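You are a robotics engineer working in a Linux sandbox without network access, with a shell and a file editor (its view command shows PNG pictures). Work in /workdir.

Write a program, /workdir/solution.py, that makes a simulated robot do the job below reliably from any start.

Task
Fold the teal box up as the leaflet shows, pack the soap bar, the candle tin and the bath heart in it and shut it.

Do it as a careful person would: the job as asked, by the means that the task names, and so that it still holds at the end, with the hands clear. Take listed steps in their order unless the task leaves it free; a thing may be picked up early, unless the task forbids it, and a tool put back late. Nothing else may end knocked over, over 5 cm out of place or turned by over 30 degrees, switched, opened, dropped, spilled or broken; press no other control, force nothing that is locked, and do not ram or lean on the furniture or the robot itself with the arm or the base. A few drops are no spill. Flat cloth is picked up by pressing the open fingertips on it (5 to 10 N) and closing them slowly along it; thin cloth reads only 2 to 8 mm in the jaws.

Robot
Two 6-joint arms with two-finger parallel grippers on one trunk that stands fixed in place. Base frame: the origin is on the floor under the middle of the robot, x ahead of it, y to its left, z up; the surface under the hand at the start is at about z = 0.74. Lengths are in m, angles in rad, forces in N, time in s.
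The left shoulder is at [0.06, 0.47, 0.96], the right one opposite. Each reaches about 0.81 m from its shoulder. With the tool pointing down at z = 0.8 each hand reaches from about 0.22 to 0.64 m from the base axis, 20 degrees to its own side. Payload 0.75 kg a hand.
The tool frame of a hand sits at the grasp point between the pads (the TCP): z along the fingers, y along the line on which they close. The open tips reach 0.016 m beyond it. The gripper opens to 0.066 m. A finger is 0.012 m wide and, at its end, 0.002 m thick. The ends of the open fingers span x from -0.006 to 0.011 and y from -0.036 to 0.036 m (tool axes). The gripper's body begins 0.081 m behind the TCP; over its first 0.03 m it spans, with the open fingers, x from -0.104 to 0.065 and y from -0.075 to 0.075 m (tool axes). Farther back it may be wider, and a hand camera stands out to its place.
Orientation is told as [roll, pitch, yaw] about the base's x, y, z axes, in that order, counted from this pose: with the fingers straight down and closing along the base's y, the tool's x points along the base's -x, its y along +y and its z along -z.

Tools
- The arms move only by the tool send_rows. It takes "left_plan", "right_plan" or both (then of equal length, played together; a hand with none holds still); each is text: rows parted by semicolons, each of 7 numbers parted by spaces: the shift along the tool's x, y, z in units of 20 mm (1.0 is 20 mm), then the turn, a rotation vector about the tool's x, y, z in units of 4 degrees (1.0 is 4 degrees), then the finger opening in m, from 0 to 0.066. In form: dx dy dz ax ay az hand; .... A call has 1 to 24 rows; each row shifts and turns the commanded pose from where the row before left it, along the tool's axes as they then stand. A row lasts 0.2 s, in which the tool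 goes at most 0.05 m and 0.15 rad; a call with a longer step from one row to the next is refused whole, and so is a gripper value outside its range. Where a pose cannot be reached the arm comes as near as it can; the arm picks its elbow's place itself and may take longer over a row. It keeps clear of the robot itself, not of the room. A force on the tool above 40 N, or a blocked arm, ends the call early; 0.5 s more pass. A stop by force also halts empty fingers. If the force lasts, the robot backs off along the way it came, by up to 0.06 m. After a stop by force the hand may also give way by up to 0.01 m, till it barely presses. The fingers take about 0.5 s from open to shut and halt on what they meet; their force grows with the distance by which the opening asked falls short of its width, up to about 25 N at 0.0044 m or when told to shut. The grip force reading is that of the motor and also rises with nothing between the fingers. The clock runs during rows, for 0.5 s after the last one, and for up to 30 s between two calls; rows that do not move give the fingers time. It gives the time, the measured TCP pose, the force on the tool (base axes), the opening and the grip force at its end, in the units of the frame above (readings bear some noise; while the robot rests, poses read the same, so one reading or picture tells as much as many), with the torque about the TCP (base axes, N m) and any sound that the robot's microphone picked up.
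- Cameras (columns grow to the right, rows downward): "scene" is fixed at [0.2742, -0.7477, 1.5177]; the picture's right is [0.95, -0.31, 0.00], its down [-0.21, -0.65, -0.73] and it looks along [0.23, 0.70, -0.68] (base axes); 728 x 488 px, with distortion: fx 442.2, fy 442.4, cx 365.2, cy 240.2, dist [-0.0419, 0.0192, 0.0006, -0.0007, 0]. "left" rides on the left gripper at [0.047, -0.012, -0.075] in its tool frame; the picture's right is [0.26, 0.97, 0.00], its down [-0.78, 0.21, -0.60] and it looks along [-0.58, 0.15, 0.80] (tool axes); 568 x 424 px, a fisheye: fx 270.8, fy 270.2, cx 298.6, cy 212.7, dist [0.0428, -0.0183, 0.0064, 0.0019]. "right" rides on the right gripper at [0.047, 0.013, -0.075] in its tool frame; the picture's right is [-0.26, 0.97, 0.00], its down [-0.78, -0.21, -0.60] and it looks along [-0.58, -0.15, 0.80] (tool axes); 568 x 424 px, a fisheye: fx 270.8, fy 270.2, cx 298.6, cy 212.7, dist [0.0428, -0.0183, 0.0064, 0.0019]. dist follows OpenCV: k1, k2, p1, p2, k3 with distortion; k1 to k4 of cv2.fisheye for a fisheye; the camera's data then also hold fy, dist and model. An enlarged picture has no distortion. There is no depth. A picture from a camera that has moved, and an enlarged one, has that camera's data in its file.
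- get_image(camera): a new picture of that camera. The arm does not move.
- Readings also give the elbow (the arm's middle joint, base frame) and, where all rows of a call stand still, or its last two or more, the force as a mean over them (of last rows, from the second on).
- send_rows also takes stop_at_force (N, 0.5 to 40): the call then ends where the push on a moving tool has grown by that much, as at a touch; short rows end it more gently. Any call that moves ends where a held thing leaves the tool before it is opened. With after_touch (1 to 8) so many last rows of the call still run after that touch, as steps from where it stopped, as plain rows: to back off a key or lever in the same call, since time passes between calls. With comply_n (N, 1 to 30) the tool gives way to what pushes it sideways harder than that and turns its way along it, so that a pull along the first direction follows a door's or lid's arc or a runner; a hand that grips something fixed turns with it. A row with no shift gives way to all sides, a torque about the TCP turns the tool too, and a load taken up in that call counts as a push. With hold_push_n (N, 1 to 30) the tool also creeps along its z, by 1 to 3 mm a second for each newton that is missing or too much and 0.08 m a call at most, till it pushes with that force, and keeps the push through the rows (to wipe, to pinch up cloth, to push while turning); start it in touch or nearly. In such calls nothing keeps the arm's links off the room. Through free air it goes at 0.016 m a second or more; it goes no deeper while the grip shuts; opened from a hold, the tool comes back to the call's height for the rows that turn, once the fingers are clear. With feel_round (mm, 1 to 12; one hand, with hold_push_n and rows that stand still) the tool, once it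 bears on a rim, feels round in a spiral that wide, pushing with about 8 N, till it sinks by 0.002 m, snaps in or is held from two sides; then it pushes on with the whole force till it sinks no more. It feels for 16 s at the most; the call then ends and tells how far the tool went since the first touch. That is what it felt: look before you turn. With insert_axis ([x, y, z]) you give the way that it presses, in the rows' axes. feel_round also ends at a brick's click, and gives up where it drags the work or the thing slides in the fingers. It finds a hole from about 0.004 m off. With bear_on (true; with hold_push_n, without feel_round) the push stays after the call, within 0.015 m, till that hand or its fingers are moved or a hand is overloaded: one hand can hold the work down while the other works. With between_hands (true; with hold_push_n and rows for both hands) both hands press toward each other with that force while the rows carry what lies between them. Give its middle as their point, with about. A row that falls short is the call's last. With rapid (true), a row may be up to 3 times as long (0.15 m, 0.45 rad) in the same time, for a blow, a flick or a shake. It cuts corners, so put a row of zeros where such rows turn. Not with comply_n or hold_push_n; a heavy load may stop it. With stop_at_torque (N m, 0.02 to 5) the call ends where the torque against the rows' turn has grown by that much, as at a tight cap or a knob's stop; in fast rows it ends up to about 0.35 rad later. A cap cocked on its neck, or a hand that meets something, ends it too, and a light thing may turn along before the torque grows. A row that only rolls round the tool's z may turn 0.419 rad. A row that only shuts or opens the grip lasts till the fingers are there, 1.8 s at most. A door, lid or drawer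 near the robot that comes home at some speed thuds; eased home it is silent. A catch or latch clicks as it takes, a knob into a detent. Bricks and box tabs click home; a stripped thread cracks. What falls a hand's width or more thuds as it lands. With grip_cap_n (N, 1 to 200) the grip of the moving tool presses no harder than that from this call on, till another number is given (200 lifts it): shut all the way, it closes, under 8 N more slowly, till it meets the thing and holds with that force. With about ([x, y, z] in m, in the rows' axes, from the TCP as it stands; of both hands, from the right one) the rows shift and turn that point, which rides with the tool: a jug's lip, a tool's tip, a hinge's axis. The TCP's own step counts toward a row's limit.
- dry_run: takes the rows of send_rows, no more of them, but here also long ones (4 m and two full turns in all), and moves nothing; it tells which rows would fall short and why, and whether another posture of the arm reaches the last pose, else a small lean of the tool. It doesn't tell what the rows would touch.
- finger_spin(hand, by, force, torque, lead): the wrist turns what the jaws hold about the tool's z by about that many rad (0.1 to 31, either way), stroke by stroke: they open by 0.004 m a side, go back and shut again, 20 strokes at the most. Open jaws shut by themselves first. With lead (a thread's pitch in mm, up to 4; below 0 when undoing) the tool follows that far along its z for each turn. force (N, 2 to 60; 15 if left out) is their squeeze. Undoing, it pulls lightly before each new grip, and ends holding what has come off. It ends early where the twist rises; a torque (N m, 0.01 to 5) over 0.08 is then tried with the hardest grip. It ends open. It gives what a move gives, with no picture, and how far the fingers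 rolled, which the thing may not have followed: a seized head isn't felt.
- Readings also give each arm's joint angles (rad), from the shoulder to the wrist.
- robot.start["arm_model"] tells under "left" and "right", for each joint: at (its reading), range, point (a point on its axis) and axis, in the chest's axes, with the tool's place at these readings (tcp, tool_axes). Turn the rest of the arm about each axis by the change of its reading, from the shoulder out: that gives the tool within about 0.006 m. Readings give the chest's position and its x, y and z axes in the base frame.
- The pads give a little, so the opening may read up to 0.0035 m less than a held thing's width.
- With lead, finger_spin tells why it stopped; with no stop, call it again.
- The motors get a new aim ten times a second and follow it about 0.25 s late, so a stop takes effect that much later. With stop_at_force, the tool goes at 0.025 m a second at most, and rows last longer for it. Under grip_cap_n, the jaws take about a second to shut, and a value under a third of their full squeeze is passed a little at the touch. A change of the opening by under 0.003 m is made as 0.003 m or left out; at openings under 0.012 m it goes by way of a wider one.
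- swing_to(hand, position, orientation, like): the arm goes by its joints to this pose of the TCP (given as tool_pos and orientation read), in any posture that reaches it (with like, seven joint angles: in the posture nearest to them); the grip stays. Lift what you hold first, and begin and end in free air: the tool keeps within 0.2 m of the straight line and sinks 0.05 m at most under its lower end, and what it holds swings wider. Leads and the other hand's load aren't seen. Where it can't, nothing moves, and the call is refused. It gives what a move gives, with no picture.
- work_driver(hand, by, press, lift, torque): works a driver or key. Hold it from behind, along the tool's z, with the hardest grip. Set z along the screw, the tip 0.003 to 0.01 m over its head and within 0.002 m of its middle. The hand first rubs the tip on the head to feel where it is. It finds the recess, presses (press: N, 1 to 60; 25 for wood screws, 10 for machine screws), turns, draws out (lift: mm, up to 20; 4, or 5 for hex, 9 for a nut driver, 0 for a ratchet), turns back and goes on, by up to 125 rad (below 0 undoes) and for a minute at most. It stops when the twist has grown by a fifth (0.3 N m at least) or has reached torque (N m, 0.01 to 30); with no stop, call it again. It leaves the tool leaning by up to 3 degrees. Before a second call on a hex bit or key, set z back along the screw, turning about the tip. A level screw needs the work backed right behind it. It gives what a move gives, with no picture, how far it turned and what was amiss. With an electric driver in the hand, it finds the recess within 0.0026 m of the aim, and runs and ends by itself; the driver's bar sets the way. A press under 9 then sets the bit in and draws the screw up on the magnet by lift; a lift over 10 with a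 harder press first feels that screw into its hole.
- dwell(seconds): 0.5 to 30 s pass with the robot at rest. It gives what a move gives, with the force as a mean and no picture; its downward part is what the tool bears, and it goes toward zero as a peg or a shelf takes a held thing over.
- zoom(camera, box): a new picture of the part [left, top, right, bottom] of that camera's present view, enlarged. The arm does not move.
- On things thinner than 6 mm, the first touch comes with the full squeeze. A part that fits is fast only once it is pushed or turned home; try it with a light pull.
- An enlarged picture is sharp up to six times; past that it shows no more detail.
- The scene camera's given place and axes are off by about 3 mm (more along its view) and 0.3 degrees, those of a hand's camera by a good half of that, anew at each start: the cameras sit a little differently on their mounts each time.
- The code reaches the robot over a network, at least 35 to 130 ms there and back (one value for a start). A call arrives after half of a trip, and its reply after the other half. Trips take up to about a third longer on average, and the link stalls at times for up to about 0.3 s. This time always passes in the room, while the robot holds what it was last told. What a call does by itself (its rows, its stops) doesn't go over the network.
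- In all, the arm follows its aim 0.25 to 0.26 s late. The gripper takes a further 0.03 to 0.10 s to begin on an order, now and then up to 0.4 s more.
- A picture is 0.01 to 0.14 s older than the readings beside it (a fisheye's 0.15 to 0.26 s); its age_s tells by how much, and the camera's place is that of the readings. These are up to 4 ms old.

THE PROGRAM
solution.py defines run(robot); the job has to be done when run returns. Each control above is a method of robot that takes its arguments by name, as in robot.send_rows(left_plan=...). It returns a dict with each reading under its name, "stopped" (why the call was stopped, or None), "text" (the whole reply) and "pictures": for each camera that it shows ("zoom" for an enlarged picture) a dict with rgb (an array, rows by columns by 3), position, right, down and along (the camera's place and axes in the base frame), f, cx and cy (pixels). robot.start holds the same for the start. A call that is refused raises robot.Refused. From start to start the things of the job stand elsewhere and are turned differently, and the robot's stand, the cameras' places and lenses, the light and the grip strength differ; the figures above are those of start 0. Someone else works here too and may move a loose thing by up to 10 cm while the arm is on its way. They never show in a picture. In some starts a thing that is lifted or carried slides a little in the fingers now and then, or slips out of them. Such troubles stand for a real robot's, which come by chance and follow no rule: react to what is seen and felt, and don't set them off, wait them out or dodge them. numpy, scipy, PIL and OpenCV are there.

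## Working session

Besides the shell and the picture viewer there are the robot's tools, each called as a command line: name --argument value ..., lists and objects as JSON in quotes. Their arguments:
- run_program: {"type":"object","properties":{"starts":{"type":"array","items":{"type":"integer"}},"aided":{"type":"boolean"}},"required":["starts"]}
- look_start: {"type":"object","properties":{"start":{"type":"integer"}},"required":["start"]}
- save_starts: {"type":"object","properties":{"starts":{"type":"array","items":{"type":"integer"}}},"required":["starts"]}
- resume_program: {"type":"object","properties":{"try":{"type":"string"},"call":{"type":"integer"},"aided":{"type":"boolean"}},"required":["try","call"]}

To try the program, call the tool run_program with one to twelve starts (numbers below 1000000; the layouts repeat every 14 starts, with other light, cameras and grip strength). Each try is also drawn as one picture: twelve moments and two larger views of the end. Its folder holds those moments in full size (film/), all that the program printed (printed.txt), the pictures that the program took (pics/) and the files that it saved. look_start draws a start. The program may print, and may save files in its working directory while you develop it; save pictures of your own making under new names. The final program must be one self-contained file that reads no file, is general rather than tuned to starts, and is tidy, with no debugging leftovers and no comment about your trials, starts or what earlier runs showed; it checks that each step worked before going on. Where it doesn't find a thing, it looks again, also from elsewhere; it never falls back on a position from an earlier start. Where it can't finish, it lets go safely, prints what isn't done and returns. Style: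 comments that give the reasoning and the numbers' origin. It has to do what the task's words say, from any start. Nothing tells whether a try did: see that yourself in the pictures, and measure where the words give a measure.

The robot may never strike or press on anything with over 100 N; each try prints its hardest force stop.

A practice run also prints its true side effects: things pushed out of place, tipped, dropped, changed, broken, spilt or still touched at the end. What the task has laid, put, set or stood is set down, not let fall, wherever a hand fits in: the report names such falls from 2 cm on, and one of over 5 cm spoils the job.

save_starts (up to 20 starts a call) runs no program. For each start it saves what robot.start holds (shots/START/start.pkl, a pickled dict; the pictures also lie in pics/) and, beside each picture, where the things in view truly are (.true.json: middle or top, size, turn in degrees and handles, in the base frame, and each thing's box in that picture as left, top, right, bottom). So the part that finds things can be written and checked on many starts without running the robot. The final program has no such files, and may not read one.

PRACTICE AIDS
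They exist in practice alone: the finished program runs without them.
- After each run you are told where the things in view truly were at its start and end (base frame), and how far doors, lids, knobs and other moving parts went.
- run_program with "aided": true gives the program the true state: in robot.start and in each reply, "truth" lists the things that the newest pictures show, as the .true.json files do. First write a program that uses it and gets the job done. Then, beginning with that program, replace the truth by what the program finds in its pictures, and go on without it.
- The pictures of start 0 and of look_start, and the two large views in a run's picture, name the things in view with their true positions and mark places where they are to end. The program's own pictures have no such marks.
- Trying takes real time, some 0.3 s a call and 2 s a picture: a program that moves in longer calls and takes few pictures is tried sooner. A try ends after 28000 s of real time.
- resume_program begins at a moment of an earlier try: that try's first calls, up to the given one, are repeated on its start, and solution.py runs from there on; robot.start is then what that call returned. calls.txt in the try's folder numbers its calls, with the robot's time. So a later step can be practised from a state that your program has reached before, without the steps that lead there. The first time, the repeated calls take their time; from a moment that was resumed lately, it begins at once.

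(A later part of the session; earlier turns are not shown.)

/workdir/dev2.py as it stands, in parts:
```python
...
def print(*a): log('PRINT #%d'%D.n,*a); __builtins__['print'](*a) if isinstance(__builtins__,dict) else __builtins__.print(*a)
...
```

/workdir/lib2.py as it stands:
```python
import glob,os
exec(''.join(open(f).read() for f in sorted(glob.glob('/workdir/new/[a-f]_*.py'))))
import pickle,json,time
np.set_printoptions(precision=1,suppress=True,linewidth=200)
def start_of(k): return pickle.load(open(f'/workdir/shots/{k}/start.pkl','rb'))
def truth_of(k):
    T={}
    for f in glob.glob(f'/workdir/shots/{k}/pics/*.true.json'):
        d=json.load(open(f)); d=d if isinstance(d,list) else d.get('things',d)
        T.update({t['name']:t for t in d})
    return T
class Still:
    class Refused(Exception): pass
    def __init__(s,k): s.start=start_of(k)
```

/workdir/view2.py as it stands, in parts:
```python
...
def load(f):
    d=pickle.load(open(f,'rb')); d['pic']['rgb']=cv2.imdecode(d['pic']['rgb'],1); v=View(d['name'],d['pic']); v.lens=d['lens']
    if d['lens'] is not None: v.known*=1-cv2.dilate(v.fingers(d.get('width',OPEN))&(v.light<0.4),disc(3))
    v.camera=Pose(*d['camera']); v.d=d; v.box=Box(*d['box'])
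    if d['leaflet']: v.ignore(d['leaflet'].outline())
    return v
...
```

```bash
cd /workdir && ./M 053_start7 229 260 230; echo; ./M 053_start2 242 275 230
```

```text
== look #229 441s (380,18,177.6) w0.000 e(2,1,-0.5) top 11/0 inner 2/15
 cpu 2.2
== #229 roll the front wall fold_front
 plan roll_front:1424 l other_arm=0.20
#231 travel:1182 | l [44 -182 83] e[1 -1 2] F[-1 -1 1] w 65.5 q0 | r [46 38 74] e[-1 2 0] F[-1 -4 1] w 0.0 q22
 #232 wrongness 0.000 approach:1188
#233 roll_front:1431 | l [42 -183 22] e[3 -1 2] F[-1 0 2] w 65.5 q0 | r [46 40 8] e[-1 0 1] F[0 1 1] w 0.0 q22 front -0 top 0 inner 15
#234 roll_front:1432 | l [46 -184 20] e[-1 0 -1] F[1 1 0] w 65.5 q0 | r [46 41 4] e[-1 -1 0] F[-2 -5 25] w 0.0 q22 front 0 top 0 inner 15
#235 roll_front:1433 | l [46 -64 63] e[-1 -2 1] F[-4 12 3] w 66.0 q2 front 91 top 1 inner 17
#236 roll_front:1436 | l [42 -181 41] e[3 -1 0] F[-1 1 2] w 45.5 q0 front 45 top 1 inner 17
#237 roll_front:1439 | l [45 -78 55] e[-1 -3 0] F[0 3 7] w 44.2 q3 front 90 top 18 inner 43
#238 roll_front:1439 | l [51 -75 37] e[-6 -1 -9] F[1 1 2] w 41.4 q1 front 90 top 20 inner 89
#239 roll_front:1439 | l [54 -76 26] e[-9 0 -12] F[-2 3 4] w 32.9 q1 front 88 top 18 inner 121
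 #240 stop: stopped in row 6 (left hand): the held thing left the tool; the commanded pose is now the measured one
#241 roll_front:1439 | l [52 -78 20] e[-7 -2 -6] F[-1 5 5] w 24.2 q4 front 90 top 27 inner 128
#242 seat_tabs:1450 | l [51 -77 13] e[-6 -2 -1] F[-2 2 4] w 26.2 q3 front 90 top 27 inner 130
#243 seat_tabs:1452 | l [50 -86 12] e[-5 -1 -2] F[1 -5 -1] w 8.3 q28 front 91 top 57 inner 122
#244 seat_tabs:1452 | l [50 -86 12] e[-5 -1 -2] F[2 -5 12] w 8.0 q28 front 90 top 59 inner 120
#245 seat_tabs:1452 | l [50 -86 11] e[-5 -1 -2] F[-1 -3 6] w 8.5 q10 front 90 top 60 inner 120
#246 seat_tabs:1452 | l [50 -86 11] e[-5 -1 -2] F[-1 -4 2] w 8.7 q10 front 90 top 60 inner 120
#247 let_up:1200 | r [47 42 77] e[-2 -2 -7] F[1 0 -1] w 0.0 q22 front 90 top 60 inner 120
#248 seat_tabs:1456 | l [47 -91 12] e[-1 3 -2] F[0 0 -2] w 12.0 q4 front 90 top 54 inner 122
#251 travel:1182 | r [-65 -53 80] e[0 1 -2] F[-1 -1 1] w 0.0 q22 front 90 top 54 inner 121
#252 seat_tabs:1461 | r [-67 -99 62] e[2 -2 -2] F[-4 -5 2] w 0.0 q22 front 90 top 54 inner 121
#253 seat_tabs:1464 | r [-68 -103 62] e[3 1 5] F[-5 -7 15] w 0.0 q22 front 90 top 55 inner 120
#254 seat_tabs:1464 | r [-69 -102 60] e[4 0 3] F[-4 -5 21] w 0.0 q22 front 90 top 70 inner 108
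#255 seat_tabs:1464 | r [-69 -102 60] e[4 1 3] F[-4 -7 28] w 0.0 q21 front 90 top 70 inner 108
#256 let_up:1200 | r [-69 -100 129] e[0 -2 -11] F[1 1 -2] w 0.0 q22 front 90 top 65 inner 112
#257 seat_tabs:1466 | l [45 -90 15] e[0 1 -2] F[-1 0 0] w 40.5 q2 front 86 top 47 inner 94
#258 let_up:1200 | l [46 -93 92] e[-1 3 -3] F[-1 -1 -2] w 40.5 q2 front 86 top 45 inner 96
== #259 heard: thud
#259 travel:1182 | l [28 -195 242] e[0 2 -2] F[0 0 -2] w 65.1 q0 | r [11 301 241] e[-3 -1 -2] F[3 2 0] w 66.0 q0 front 50 top 37 inner 74

== look #242 464s (382,13,182.2) w0.000 e(2,1,-0.1) top 7/0 inner 5/16 bath(574,277)e9 soap(426,308)e17 candle(530,-503)e2
 cpu 2.0
== #242 roll the front wall fold_front
 plan roll_front:1424 l other_arm=0.13
#244 travel:1182 | l [46 -183 82] e[-1 -1 1] F[0 1 1] w 66.0 q0 | r [45 40 75] e[0 0 1] F[-1 -2 2] w 0.0 q26
 #245 wrongness 0.000 approach:1188
#246 roll_front:1431 | l [44 -182 21] e[1 -1 0] F[-2 1 1] w 66.0 q0 | r [45 41 6] e[0 -1 -1] F[1 2 1] w 0.0 q26 front -0 top 0 inner 16
#247 roll_front:1432 | l [46 -183 21] e[-1 -1 0] F[1 -2 -2] w 66.0 q0 | r [46 42 3] e[-1 -2 -1] F[0 0 25] w 0.0 q25 front -0 top 0 inner 16
#248 roll_front:1433 | l [46 -64 63] e[-1 -2 1] F[-3 9 0] w 66.0 q1 front 90 top 1 inner 17
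#249 roll_front:1436 | l [43 -180 42] e[2 -2 1] F[-1 2 2] w 43.9 q0 front 45 top 1 inner 17
#250 roll_front:1439 | l [47 -80 53] e[-2 -1 -1] F[-1 5 6] w 44.2 q1 front 91 top 24 inner 39
#251 roll_front:1439 | l [47 -77 42] e[-2 1 -5] F[1 1 4] w 41.5 q1 front 90 top 60 inner 40
#252 roll_front:1439 | l [52 -76 29] e[-7 -1 -8] F[0 2 4] w 33.7 q1 front 89 top 93 inner 40
 #253 stop: stopped in row 6 (left hand): the held thing left the tool; the commanded pose is now the measured one
#254 roll_front:1439 | l [51 -81 22] e[-6 0 -4] F[-2 6 10] w 21.8 q9 front 89 top 97 inner 62
#255 seat_tabs:1450 | l [48 -78 14] e[-3 -2 0] F[-1 2 8] w 26.5 q2 front 90 top 98 inner 60
#256 seat_tabs:1452 | l [48 -87 15] e[-3 -1 2] F[0 -4 0] w 8.2 q32 front 90 top 71 inner 109
#257 seat_tabs:1452 | l [48 -87 15] e[-3 -1 2] F[3 -6 14] w 8.2 q33 front 90 top 71 inner 109
#258 seat_tabs:1452 | l [48 -87 14] e[-3 -1 0] F[1 -5 4] w 8.8 q9 front 90 top 78 inner 103
#259 seat_tabs:1452 | l [48 -87 14] e[-3 -1 1] F[0 -4 -4] w 8.8 q9 front 90 top 78 inner 103
#260 let_up:1200 | r [46 43 80] e[-1 -1 -3] F[0 0 -1] w 0.0 q26 front 90 top 78 inner 102
#261 seat_tabs:1456 | l [46 -92 14] e[-1 4 1] F[0 0 -1] w 12.9 q0 front 90 top 78 inner 101
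#263 travel:1182 | r [-64 -52 81] e[-1 -1 -1] F[-4 -3 1] w 0.0 q26 front 90 top 78 inner 101
#264 seat_tabs:1461 | r [-66 -101 64] e[1 -1 0] F[-4 -4 1] w 0.0 q26 front 90 top 78 inner 101
#265 seat_tabs:1464 | r [-65 -104 54] e[0 1 -2] F[-2 -3 9] w 0.0 q26 front 90 top 80 inner 99
 #266 heard: click, click
#266 seat_tabs:1464 | r [-65 -105 54] e[0 2 -2] F[-3 -3 18] w 0.0 q26 front 90 top 80 inner 99
#267 let_up:1200 | r [-63 -105 124] e[-2 0 -11] F[-1 -1 -2] w 0.0 q26 front 90 top 81 inner 98
#268 seat_tabs:1466 | l [46 -91 16] e[-1 3 -1] F[-1 3 1] w 39.8 q0 front 90 top 81 inner 98
#269 let_up:1200 | l [47 -95 95] e[-1 3 -1] F[-1 0 -1] w 39.8 q0 front 90 top 81 inner 98
 route park:1800 lack 0.0 legs 2
#270 travel:1182 | r [33 293 245] e[0 0 1] F[2 2 0] w 66.0 q0 front 90 top 81 inner 98
#272 travel:1182 | l [14 -203 240] e[1 4 -3] F[0 0 -2] w 63.9 q0 front 90 top 81 inner 98
== look #274 539s (380,15,180.2) w0.000 e(0,0,0.2) front 91/90 top 72/81 inner 95/98 bath(574,277)e8 soap(426,308)e17 candle(530,-503)e2
 cpu 2.8
== #274 fold the wingR 
```

```bash
cd /workdir && ./M 053_start11 234 268 230; echo; ./M 053_start9 252 282 230
```

```text
== look #234 448s (364,-19,-0.9) w0.000 e(-7,2,0.2) top 19/0 inner -2/18
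 cpu 2.2
== #234 roll the front wall fold_front
 plan roll_front:1424 r other_arm=0.20
#236 travel:1182 | r [-44 -180 82] e[1 3 1] F[1 0 1] w 65.8 q0 | l [-47 39 74] e[-2 -1 0] F[-3 4 0] w 0.0 q24
 #237 wrongness 0.000 approach:1188
#238 roll_front:1431 | r [-45 -182 21] e[0 2 0] F[-1 -2 1] w 65.8 q0 | l [-43 40 6] e[2 0 -1] F[-1 0 1] w 0.0 q23 front -0 top 0 inner 18
#239 roll_front:1432 | r [-45 -182 21] e[0 1 0] F[2 1 -3] w 65.8 q0 | l [-44 42 2] e[1 2 -2] F[-1 4 31] w 0.0 q24 front 0 top 0 inner 18
#240 roll_front:1433 | r [-47 -63 66] e[-2 3 4] F[-3 -10 3] w 66.0 q1 front 90 top 1 inner 20
#241 roll_front:1436 | r [-46 -183 41] e[-1 0 0] F[-1 -1 1] w 43.9 q0 front 45 top 1 inner 19
#242 roll_front:1439 | r [-47 -79 55] e[-2 2 1] F[-2 -3 6] w 44.5 q1 front 90 top 15 inner 44
#243 roll_front:1439 | r [-49 -76 42] e[-4 0 -5] F[1 -2 2] w 41.6 q0 front 90 top 18 inner 83
#244 roll_front:1439 | r [-52 -75 31] e[-7 1 -6] F[-2 -4 6] w 32.8 q2 front 90 top 16 inner 116
 #245 stop: stopped in row 3 (right hand): the held thing left the tool; the commanded pose is now the measured one
 #246 stop: stopped in row 3 (right hand): the held thing left the tool; the commanded pose is now the measured one
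#247 roll_front:1439 | r [-50 -79 26] e[-5 1 0] F[-6 -11 7] w 21.6 q10 front 90 top 24 inner 130
#248 seat_tabs:1450 | r [-47 -77 19] e[-2 3 5] F[-3 -7 10] w 26.3 q5 front 90 top 23 inner 130
#249 seat_tabs:1452 | r [-47 -84 18] e[-2 4 5] F[-3 0 3] w 9.9 q23 front 91 top 51 inner 125
#250 seat_tabs:1452 | r [-47 -85 18] e[-2 3 4] F[-1 0 15] w 8.1 q31 front 90 top 58 inner 121
#251 seat_tabs:1452 | r [-47 -85 17] e[-2 3 3] F[0 0 5] w 8.8 q9 front 90 top 60 inner 120
#252 seat_tabs:1452 | r [-47 -85 17] e[-2 3 3] F[-1 1 -1] w 8.8 q9 front 90 top 60 inner 120
#253 let_up:1200 | l [-44 46 79] e[0 3 -3] F[-1 0 0] w 0.0 q23 front 90 top 60 inner 120
#254 seat_tabs:1456 | r [-44 -85 18] e[1 3 5] F[1 -1 -1] w 12.0 q4 front 90 top 52 inner 122
#257 travel:1182 | l [65 -45 82] e[0 1 0] F[-3 3 2] w 0.0 q23 front 90 top 53 inner 122
#258 seat_tabs:1461 | l [66 -96 64] e[1 0 0] F[-4 4 1] w 0.0 q23 front 90 top 53 inner 122
#259 seat_tabs:1464 | l [66 -98 58] e[1 -2 1] F[-4 5 13] w 0.0 q23 front 90 top 55 inner 120
#260 seat_tabs:1464 | l [66 -98 57] e[1 -2 0] F[-2 3 18] w 0.0 q23 front 90 top 60 inner 116
#261 seat_tabs:1464 | l [66 -97 56] e[1 -2 -1] F[0 1 28] w 0.0 q23 front 90 top 70 inner 108
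#262 let_up:1200 | l [64 -98 126] e[-2 -1 -10] F[-1 1 -1] w 0.0 q23 front 90 top 62 inner 115
#263 seat_tabs:1466 | r [-43 -79 22] e[2 9 6] F[-1 -2 2] w 40.0 q0 front 86 top 48 inner 96
#264 let_up:1200 | r [-41 -80 105] e[2 -2 2] F[0 0 -2] w 40.0 q0 front 52 top 36 inner 76
 route park:1800 lack 0.0 legs 2
#265 travel:1182 | l [-15 301 242] e[-6 1 -2] F[2 -2 0] w 65.8 q0 front 52 top 36 inner 75
#267 travel:1182 | r [1 -200 242] e[3 -7 -1] F[0 0 -1] w 64.2 q0 front 52 top 36 inner 75

== look #252 483s (388,6,180.1) w0.000 e(-0,-3,-0.2) top 13/0 inner -2/17
 cpu 2.0
== #252 roll the front wall fold_front
 plan roll_front:1424 l other_arm=0.13
#254 travel:1182 | l [45 -182 82] e[0 -1 1] F[0 0 0] w 66.0 q0 | r [44 40 75] e[1 0 1] F[-2 -3 1] w 0.0 q18
 #255 wrongness 0.000 approach:1188
#256 roll_front:1431 | l [43 -183 23] e[2 0 2] F[0 1 1] w 66.0 q0 | r [46 39 8] e[0 1 1] F[1 0 1] w 0.0 q18 front -0 top 0 inner 17
#257 roll_front:1432 | l [45 -183 21] e[0 -1 0] F[1 -1 1] w 66.0 q0 | r [46 40 3] e[-1 0 -1] F[0 0 28] w 0.0 q17 front -0 top 0 inner 17
#258 roll_front:1433 | l [46 -65 61] e[-1 -1 -1] F[-2 8 0] w 66.0 q0 front 90 top 1 inner 19
#259 roll_front:1436 | l [44 -182 40] e[1 -1 -1] F[-2 1 1] w 43.0 q0 front 45 top 1 inner 18
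#260 roll_front:1439 | l [47 -80 51] e[-2 -1 -4] F[-2 4 5] w 43.3 q0 front 91 top 27 inner 43
#261 roll_front:1439 | l [50 -76 39] e[-5 0 -8] F[1 0 2] w 41.3 q2 front 90 top 61 inner 43
#262 roll_front:1439 | l [52 -77 26] e[-6 0 -11] F[-1 2 3] w 32.9 q1 front 90 top 93 inner 43
 #263 stop: stopped in row 6 (left hand): the held thing left the tool; the commanded pose is now the measured one
#264 roll_front:1439 | l [49 -81 20] e[-4 1 -6] F[-3 6 6] w 21.4 q18 front 90 top 91 inner 69
#265 seat_tabs:1450 | l [46 -80 15] e[-1 -1 2] F[-4 4 8] w 25.2 q6 front 90 top 96 inner 61
#266 seat_tabs:1452 | l [46 -83 16] e[-1 -5 2] F[1 -6 0] w 18.5 q16 front 89 top 82 inner 84
#267 seat_tabs:1452 | l [45 -85 16] e[0 -3 2] F[-1 -3 16] w 13.7 q18 front 89 top 73 inner 100
#268 seat_tabs:1452 | l [46 -86 16] e[-1 -2 2] F[-1 -5 6] w 13.4 q9 front 89 top 72 inner 101
#269 seat_tabs:1452 | l [46 -86 16] e[-1 -2 2] F[-1 -4 0] w 13.4 q8 front 89 top 72 inner 102
#270 let_up:1200 | r [45 43 79] e[1 -3 -4] F[0 -1 -2] w 0.0 q18 front 89 top 71 inner 102
#271 seat_tabs:1456 | l [41 -90 16] e[3 2 3] F[1 -1 -1] w 13.4 q5 front 89 top 71 inner 102
#273 travel:1182 | r [-66 -49 81] e[1 -2 0] F[-3 -3 2] w 0.0 q17 front 89 top 71 inner 102
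#274 seat_tabs:1461 | r [-63 -100 63] e[-2 -1 -1] F[-4 -4 1] w 0.0 q17 front 89 top 71 inner 102
#275 seat_tabs:1464 | r [-63 -103 56] e[-2 1 -1] F[-3 -4 11] w 0.0 q17 front 89 top 71 inner 102
#276 seat_tabs:1464 | r [-63 -103 55] e[-2 2 -1] F[-4 -3 18] w 0.0 q17 front 89 top 71 inner 102
#277 seat_tabs:1464 | r [-63 -104 55] e[-2 3 -1] F[-1 0 27] w 0.0 q17 front 89 top 71 inner 103
 #278 stop: stopped in row 5 (left hand): the held thing left the tool; the commanded pose is now the measured one
#279 let_up:1200 | r [-61 -105 128] e[-2 1 -7] F[0 0 -2] w 0.0 q17 front 90 top 70 inner 108
#280 seat_tabs:1466 | l [42 -89 18] e[3 1 1] F[-1 1 -2] w 39.8 q0 front 90 top 70 inner 108
#281 let_up:1200 | l [40 -93 96] e[2 3 -1] F[-1 0 -1] w 39.8 q0 front 90 top 70 inner 108
 route park:1800 lack 0.0 legs 2
#282 travel:1182 | r [28 288 245] e[1 -1 2] F[3 2 1] w 65.8 q0 front 90 top 70 inner 108
```

```bash
cd /workdir && cat > tr.py <<'EOF'
"""tr.py run lo hi : true crease angles in saved views"""
import sys,glob,pickle
sys.argv,args=sys.argv[:1],sys.argv[1:]
from view2 import *
NAMES={'teal box':'floor','teal box lid':'lid','teal box inner wall':'inner','teal box back wall':'back','teal box front wall':'front','teal box wall top':'top','teal box right side':'sideR','teal box left side':'sideL','teal box right lid wing':'wingR','teal box left lid wing':'wingL','teal box right front ear':'feR','teal box left front ear':'feL','teal box right back ear':'beR','teal box left back ear':'beL','teal box lid flap':'flap'}
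for run,lo,hi in zip(args[::3],args[1::3],args[2::3]):
  for f in sorted(glob.glob('runs/%s/v*.pkl'%run)):
    n=int(f.split('/')[-1][1:5])
    if int(lo)<=n<=int(hi):
        d=pickle.load(open(f,'rb')); T={NAMES[t['name']]:t['now'] for t in d['truth'] or [] if 'now' in t and t['name'] in NAMES}
        print(run,n,' '.join('%s %.0f'%x for x in sorted(T.items())))
EOF
python3 tr.py 053_start7 228 232 053_start11 233 237 053_start2 241 245 053_start9 251 255; for s in 1 5 6 0; do ./S 053_start$s | grep -i "roll" | cut -c1-200; done;  for s in 3 4 8; do ./S 052_start$s | grep -i "roll" | cut -c1-200; done
```

```text
053_start7 228 back 0 feL 88 feR 92 flap 0 front -0 inner 15 lid 0 sideR 87 top 0 wingL 0 wingR 0
053_start7 229 back 0 feL 88 feR 92 flap 0 front -0 inner 15 lid 0 sideR 87 top 0 wingL 0 wingR 0
053_start7 232 back 0 beL 91 beR 93 feL 88 feR 92 front -0 inner 15 lid 0 sideL 90 sideR 87 top 0
053_start11 233 back 0 feL 92 feR 89 flap 0 front -0 inner 18 lid 0 sideL 90 sideR 87 top 0 wingL 0 wingR 0
053_start11 234 feL 92 feR 89 flap 0 front -0 inner 18 lid 0 sideL 90 sideR 87 top 0 wingL 0 wingR 0
053_start11 237 back 0 beL 92 beR 92 feL 92 feR 89 front -0 inner 18 lid 0 sideL 90 sideR 87 top 0
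053_start2 241 back -0 beR 93 feL 92 feR 92 flap 0 front -0 inner 16 lid 0 top 0 wingL 0 wingR 0
053_start2 242 back -0 beR 93 feL 92 feR 92 flap 0 front -0 inner 16 lid 0 top 0 wingL 0 wingR 0
053_start2 245 back -0 beL 89 beR 93 feL 92 feR 92 front -0 inner 16 lid 0 sideL 92 sideR 87 top 0
053_start9 251 back 0 beR 97 feL 90 feR 92 flap 0 front -0 inner 17 lid 0 top 0 wingL 0 wingR 0
053_start9 252 back 0 beR 97 feL 90 feR 92 flap 0 front -0 inner 17 lid 0 top 0 wingL 0 wingR 0
053_start9 255 back 0 beL 89 beR 97 feL 90 feR 92 front -0 inner 17 lid 0 sideL 92 sideR 89 top 0
#211 roll front wall front ¦ (390,9,-178.7) e(1,-1,0.6) top 13/-0 inner -4/16
#224 roll front wall front ¦ (392,11,-178.9) e(0,-1,0.7) front 92/90 top 89/80 inner 93/99
#221 roll front wall front ¦ (364,-19,-0.9) e(-7,2,0.2) top 19/0 inner -2/18
#234 roll front wall front ¦ (362,-5,2.1) e(-6,2,0.1) front 54/52 top 19/36 inner 94/75
#269 roll front wall front ¦ #278 stopped in row 2 (right hand): the force on the tool passed its limit at 40 N  ¦ (358,9,0.5) e(-6,2,0.2) front 53/52 top 12/35 inner 97/72 feR 81/89
#285 roll front wall front ¦ #294 stopped in row 2 (right hand): the force on the tool passed its limit at 42 N  ¦ (355,26,-1.1) e(-8,4,-0.1) front 55/52 top -12/35 inner 102/71 feR 78/89
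#301 roll front wall slide [385. -15.  -0.] ¦ (380,-14,-1.1) e(-8,1,0.1) top -12/35 inner 99/71 feR 72/89 candle(582,-304)e7 soap(325,570)e7 bath(548,371)e13
#313 roll front wall front ¦ #322 stopped in row 4 (right hand): the force on the tool passed its limit at 44 N  ¦ (380,3,-2.4) e(-8,3,0.1) front 53/53 top 8/35 inner 100/70 feR 76/89 feL 83/92
#329 roll front wall front ¦ #337 stopped in row 13 (right hand): the force on the tool passed its limit at 40 N  ¦ (381,16,-3.8) e(-8,2,-0.3) front 55/53 top 16/34 inner 87/69 feR 75/89 feL 84/92
#344 roll front wall front ¦ #374 heard: thud ¦ (381,-57,19.6) e(-6,9,0.3) front 46/52 top 29/30 inner 82/75 feR 74/88 feL 81/88 candle(583,-303)e7 soap(325,570)e7 bath(549,381)e14
#376 roll front wall slide [385. -15.  -0.] ¦ (390,-32,12.4) e(-8,3,0.6) feR 69/88 feL 78/88 candle(583,-304)e7 soap(325,570)e7 bath(548,372)e13
#386 roll front wall slide [385. -15.  -0.] ¦ (394,-22,5.9) e(-6,2,0.3) feR 68/88 feL 74/88 ¦ #396 Giving up: could not roll the front wall. ¦ #398 Not done: roll the front wall, fold the wingL, fold 
#197 sideL find_gifts ¦ (281,1,152.8) e(-1,1,0.3) ¦ #216 Giving up: could not fold the sideL. ¦ #218 Not done: fold the sideL, fold the sideR, fold the back earL, fold the back earR, fold the front ea
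#231 roll front wall front ¦ (391,2,183.0) e(-4,0,0.4) top 18/-0 inner -5/17
#244 roll front wall front ¦ (386,-1,180.9) e(-4,-1,0.4) front 90/90 top 65/81 inner 95/98
#399 pack soap bar ¦ plan carry:1658 l rolled_wrist=0.08 stand=0.08 ¦ drag soap bar [234.4 403.7] [304.4 403.7] ¦ #401 the soap bar is not where it was. ¦ (378,33,178.9) e(-3,-3,0.2) candle(548,-373)e
#409 pack soap bar ¦ plan carry:1658 l rolled_wrist=0.08 stand=0.07 ¦ drag soap bar [234.2 403.9] [304.2 403.9] ¦ #411 the soap bar is not where it was. ¦ (377,33,178.8) e(-4,-1,0.1) candle(547,-374)e
#419 pack soap bar ¦ plan carry:1658 l rolled_wrist=0.08 stand=0.08 ¦ drag soap bar [234.4 403.8] [304.4 403.8] ¦ #421 the soap bar is not where it was. ¦ (379,34,178.7) e(-2,0,-0.0) candle(547,-373)e
#439 pack soap bar ¦ plan carry:1658 l rolled_wrist=0.08 stand=0.08 ¦ drag soap bar [234.4 403.8] [304.4 403.8] ¦ #441 the soap bar is not where it was. ¦ (378,32,178.6) e(-3,-1,-0.1) candle(547,-374)
#449 pack soap bar ¦ plan carry:1658 l rolled_wrist=0.08 stand=0.07 ¦ drag soap bar [234.3 403.7] [304.3 403.7] ¦ #451 the soap bar is not where it was. ¦ (378,32,178.6) e(-3,-1,-0.1) candle(547,-373)
#459 pack soap bar ¦ plan carry:1658 l rolled_wrist=0.08 stand=0.08 ¦ drag soap bar [234.4 403.8] [304.4 403.8] ¦ #461 the soap bar is not where it was. ¦ (377,32,178.9) e(-4,-1,0.2) lid -3/6 candle(5
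#252 roll front wall front ¦ (386,5,183.4) e(7,1,0.2) top 14/0 inner -2/16
#265 roll front wall front ¦ (383,4,181.0) e(6,1,0.3) front 91/90 top 89/81 inner 96/98
#194 roll front wall front ¦ (368,-15,-0.3) e(-1,-4,-0.1) top 11/0 inner 6/18
#207 roll front wall front ¦ (374,-17,-0.6) e(-1,-3,-0.2) front 89/90 top 66/80 inner 95/99
#193 roll front wall front ¦ (376,14,181.3) e(-3,-2,-0.1) top 9/1 inner 10/19
#206 roll front wall front ¦ #209 wrongness 0.020 approach:1186 ¦ (374,13,180.3) e(-4,-4,0.1) front 93/90 top 75/74 inner 95/105
#237 roll front wall front ¦ (388,9,182.8) e(2,-0,-0.2) top 12/0 inner -4/14
#250 roll front wall front ¦ (389,8,182.4) e(2,-1,-0.1) front 90/90 top 92/80 inner 91/99
```

```bash
cd /workdir && for r in 053_start1 053_start6 053_start0 052_start3 052_start4 052_start8; do echo $r; grep -E "roll_front:14(3[3-9]|[0-9][0-9]) \| [lr] uvz[^|]*$|seat_tabs.*sq|click" runs/$r/moves.txt | sed 's/  */ /g; s/\[ /[/g; s/ uvz//g; s/ err / e/g; s/ sq / q/g; s/roll_front/rf/; s/seat_tabs/st/' | sed -n 3,20p | cut -c1-110; done
```

```text
053_start1
#232 rf:1439 | l [44 -80 52] e[1 -1 -3] F [-2 4 5] w 44.6 q1 front 91 top 23 inner 43
#233 rf:1439 | l [45 -79 38] e[0 3 -8] F [2 0 3] w 42.6 q1 front 90 top 58 inner 47
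#234 rf:1439 | l [54 -78 25] e[-9 1 -13] F [-1 1 4] w 34.6 q2 front 88 top 92 inner 45
#236 rf:1439 | l [53 -83 18] e[-7 2 -8] F [-2 6 3] w 22.8 q6 front 89 top 96 inner 63
#237 st:1450 | l [51 -80 11] e[-5 0 -2] F [-3 2 5] w 26.8 q2 front 90 top 97 inner 60
#238 st:1452 | l [50 -89 12] e[-5 1 -1] F [-2 -2 1] w 8.4 q20 front 90 top 71 inner 109
#239 st:1452 | l [50 -89 12] e[-5 1 -2] F [1 -4 15] w 8.4 q20 front 90 top 73 inner 107
#240 st:1452 | l [51 -89 11] e[-5 1 -2] F [0 -5 5] w 8.9 q8 front 90 top 80 inner 100
#241 st:1452 | l [51 -89 11] e[-5 1 -2] F [0 -5 -2] w 8.9 q8 front 90 top 80 inner 100
 #242 heard: click, click
#243 st:1466 | l [49 -96 10] e[-4 7 -6] F [1 -1 -1] w 40.1 q0 front 90 top 80 inner 99
053_start6
#252 rf:1439 | l [47 -82 51] e[-2 1 -3] F [-2 6 5] w 43.6 q1 front 91 top 27 inner 42
#253 rf:1439 | l [49 -80 38] e[-4 3 -9] F [1 2 4] w 41.4 q1 front 91 top 68 inner 42
#254 rf:1439 | l [56 -78 25] e[-11 1 -13] F [-1 1 4] w 34.1 q1 front 88 top 96 inner 42
#256 rf:1439 | l [53 -82 19] e[-8 2 -7] F [-3 8 8] w 22.7 q5 front 89 top 94 inner 67
#257 st:1450 | l [48 -80 12] e[-2 0 -2] F [-1 5 11] w 26.8 q3 front 90 top 96 inner 62
#258 st:1452 | l [48 -89 12] e[-3 1 -1] F [-1 -1 5] w 8.6 q17 front 90 top 71 inner 109
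#259 st:1452 | l [48 -89 12] e[-3 1 -2] F [2 -3 16] w 8.6 q17 front 90 top 76 inner 105
#260 st:1452 | l [48 -89 12] e[-3 1 -2] F [1 -2 10] w 8.8 q8 front 90 top 76 inner 104
#261 st:1452 | l [48 -89 12] e[-3 1 -2] F [1 -2 3] w 8.8 q8 front 90 top 76 inner 104
#263 st:1456 | l [49 -89 12] e[-3 1 -2] F [0 -2 -1] w 13.0 q0 front 90 top 77 inner 102
#266 st:1461 | r [-65 -99 62] e[1 -1 -2] F [-4 -5 2] w 0.0 q17 front 90 top 78 inner 101
#267 st:1464 | r [-65 -99 55] e[0 0 -1] F [-5 -6 11] w 0.0 q18 front 90 top 79 inner 100
 #268 heard: click, click
#268 st:1464 | r [-65 -100 55] e[0 0 -1] F [-4 -5 20] w 0.0 q18 front 90 top 80 inner 99
#270 st:1466 | l [48 -90 12] e[-3 2 -4] F [0 -1 0] w 39.8 q0 front 90 top 81 inner 98
053_start0
#273 rf:1439 | l [47 -81 52] e[-2 -1 -2] F [-3 5 6] w 44.5 q1 front 91 top 25 inner 41
#274 rf:1439 | l [50 -76 39] e[-5 -1 -7] F [0 0 3] w 41.8 q2 front 90 top 61 inner 42
#275 rf:1439 | l [52 -77 28] e[-7 0 -9] F [0 3 4] w 33.4 q2 front 90 top 93 inner 41
#277 rf:1439 | l [50 -81 21] e[-5 0 -6] F [-3 9 10] w 21.7 q22 front 90 top 92 inner 66
#278 st:1450 | l [47 -79 12] e[-2 -1 -1] F [-6 9 14] w 24.7 q21 front 90 top 92 inner 66
#279 st:1452 | l [46 -88 13] e[-1 0 -1] F [-2 1 3] w 8.4 q23 front 90 top 71 inner 109
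#280 st:1452 | l [46 -88 13] e[-1 0 -1] F [1 -2 16] w 8.4 q24 front 90 top 73 inner 107
#281 st:1452 | l [47 -88 11] e[-2 0 -3] F [2 -5 2] w 9.1 q6 front 90 top 79 inner 102
#282 st:1452 | l [47 -88 11] e[-2 0 -3] F [0 -3 2] w 9.1 q6 front 90 top 79 inner 102
#284 st:1456 | l [46 -91 11] e[-1 2 -3] F [1 -1 -1] w 12.2 q0 front 90 top 79 inner 100
#287 st:1461 | r [-65 -101 63] e[0 -1 -1] F [-5 -4 1] w 0.0 q20 front 90 top 79 inner 100
#288 st:1464 | r [-64 -103 56] e[-1 1 -1] F [-3 -4 10] w 0.0 q20 front 90 top 80 inner 99
 #289 heard: click, click
#289 st:1464 | r [-64 -103 56] e[-1 2 -1] F [-2 -2 20] w 0.0 q20 front 90 top 80 inner 99
#291 st:1466 | l [46 -89 13] e[-1 0 -3] F [0 0 -2] w 39.9 q0 front 90 top 81 inner 98
052_start3
#215 rf:1432 | r [-48 -78 54] e[-3 3 -1] F [-2 -4 6] w 43.3 q2 front 91 top 19 inner 44
#216 rf:1432 | r [-48 -75 42] e[-3 1 -5] F [1 -1 3] w 41.0 q1 front 90 top 50 inner 51
#217 rf:1432 | r [-52 -75 29] e[-7 1 -9] F [-1 -1 4] w 33.9 q1 front 89 top 85 inner 49
#218 rf:1432 | r [-51 -78 23] e[-6 2 -4] F [-6 -9 8] w 23.0 q6 front 90 top 97 inner 59
#219 st:1443 | r [-48 -77 16] e[-3 3 2] F [-6 -7 12] w 25.4 q8 front 90 top 97 inner 60
#220 st:1447 | r [-48 -85 16] e[-3 3 3] F [-6 0 6] w 8.2 q31 front 90 top 70 inner 110
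#221 st:1447 | r [-48 -86 16] e[-3 3 3] F [-3 1 18] w 8.2 q31 front 90 top 70 inner 110
 #222 heard: click, click
#222 st:1447 | r [-48 -86 15] e[-3 2 1] F [0 2 6] w 9.0 q9 front 90 top 80 inner 100
#223 st:1447 | r [-47 -86 15] e[-3 2 1] F [-2 3 3] w 9.0 q9 front 90 top 80 inner 100
#225 st:1459 | r [-42 -92 15] e[3 -4 -2] F [0 1 -2] w 39.8 q0 front 90 top 80 inner 99
052_start4
#214 rf:1432 | l [48 -78 52] e[-3 -3 -3] F [-2 4 6] w 44.0 q1 front 91 top 20 inner 47
#215 rf:1432 | l [49 -78 40] e[-4 2 -7] F [2 1 4] w 41.8 q1 front 90 top 48 inner 55
#216 rf:1432 | l [55 -76 28] e[-10 0 -10] F [-1 1 3] w 33.8 q1 front 89 top 81 inner 55
#217 rf:1432 | l [54 -80 22] e[-8 0 -5] F [-4 8 8] w 23.2 q5 front 90 top 96 inner 60
#218 st:1443 | l [49 -80 11] e[-4 -1 -2] F [-2 4 5] w 26.7 q2 front 89 top 91 inner 69
#219 st:1447 | l [48 -88 13] e[-3 0 -1] F [-3 -2 4] w 8.4 q22 front 90 top 71 inner 109
#220 st:1447 | l [48 -88 12] e[-3 0 -1] F [0 -3 16] w 8.4 q22 front 90 top 72 inner 109
#221 st:1447 | l [48 -88 12] e[-3 0 -1] F [-2 -3 7] w 8.4 q22 front 90 top 72 inner 108
#222 st:1447 | l [48 -88 12] e[-3 0 -1] F [-1 -5 2] w 8.4 q22 front 90 top 72 inner 108
#223 st:1447 | l [48 -88 12] e[-3 0 -1] F [0 -3 -2] w 8.4 q22 front 90 top 72 inner 108
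#224 st:1447 | l [48 -88 12] e[-3 0 -1] F [1 -4 15] w 8.4 q22 front 90 top 72 inner 108
#225 st:1447 | l [48 -88 12] e[-3 0 -1] F [0 -4 5] w 8.4 q22 front 90 top 72 inner 108
#226 st:1447 | l [48 -88 12] e[-3 0 -1] F [1 -4 -2] w 8.4 q22 front 90 top 72 inner 108
#231 st:1454 | r [-64 -102 65] e[-2 0 1] F [-3 -4 2] w 0.0 q26 front 90 top 73 inner 107
#232 st:1457 | r [-65 -104 57] e[0 2 1] F [-3 -5 11] w 0.0 q26 front 90 top 73 inner 107
#233 st:1457 | r [-65 -104 57] e[0 3 1] F [-3 -3 21] w 0.0 q26 front 90 top 74 inner 107
#234 st:1457 | r [-65 -104 57] e[0 3 1] F [-7 -4 28] w 0.0 q26 front 90 top 74 inner 107
#236 st:1459 | l [48 -94 14] e[-3 5 -3] F [1 -2 -2] w 40.5 q0 front 90 top 74 inner 105
052_start8
#258 rf:1432 | l [48 -80 53] e[-3 -1 -1] F [-1 4 6] w 43.0 q1 front 91 top 26 inner 37
#259 rf:1432 | l [48 -78 41] e[-3 1 -6] F [3 0 2] w 40.9 q2 front 90 top 62 inner 38
#260 rf:1432 | l [53 -76 29] e[-8 0 -9] F [0 2 5] w 34.3 q0 front 90 top 96 inner 36
#262 rf:1432 | l [52 -81 23] e[-7 1 -3] F [-6 13 12] w 20.3 q24 front 90 top 93 inner 66
#263 st:1443 | l [49 -78 13] e[-4 -2 0] F [-4 4 9] w 26.2 q5 front 90 top 97 inner 60
#264 st:1447 | l [49 -87 14] e[-4 -1 1] F [-1 -2 5] w 8.4 q27 front 90 top 71 inner 109
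#265 st:1447 | l [49 -87 14] e[-4 -1 0] F [2 -3 14] w 8.4 q27 front 90 top 72 inner 108
 #266 heard: click, click
#266 st:1447 | l [49 -87 13] e[-4 -1 -1] F [0 -2 6] w 8.8 q9 front 90 top 80 inner 100
#267 st:1447 | l [49 -87 13] e[-4 -1 -1] F [0 0 -3] w 8.8 q8 front 90 top 80 inner 100
#269 st:1459 | l [47 -92 13] e[-2 4 -4] F [1 0 -2] w 39.9 q0 front 90 top 80 inner 99
```

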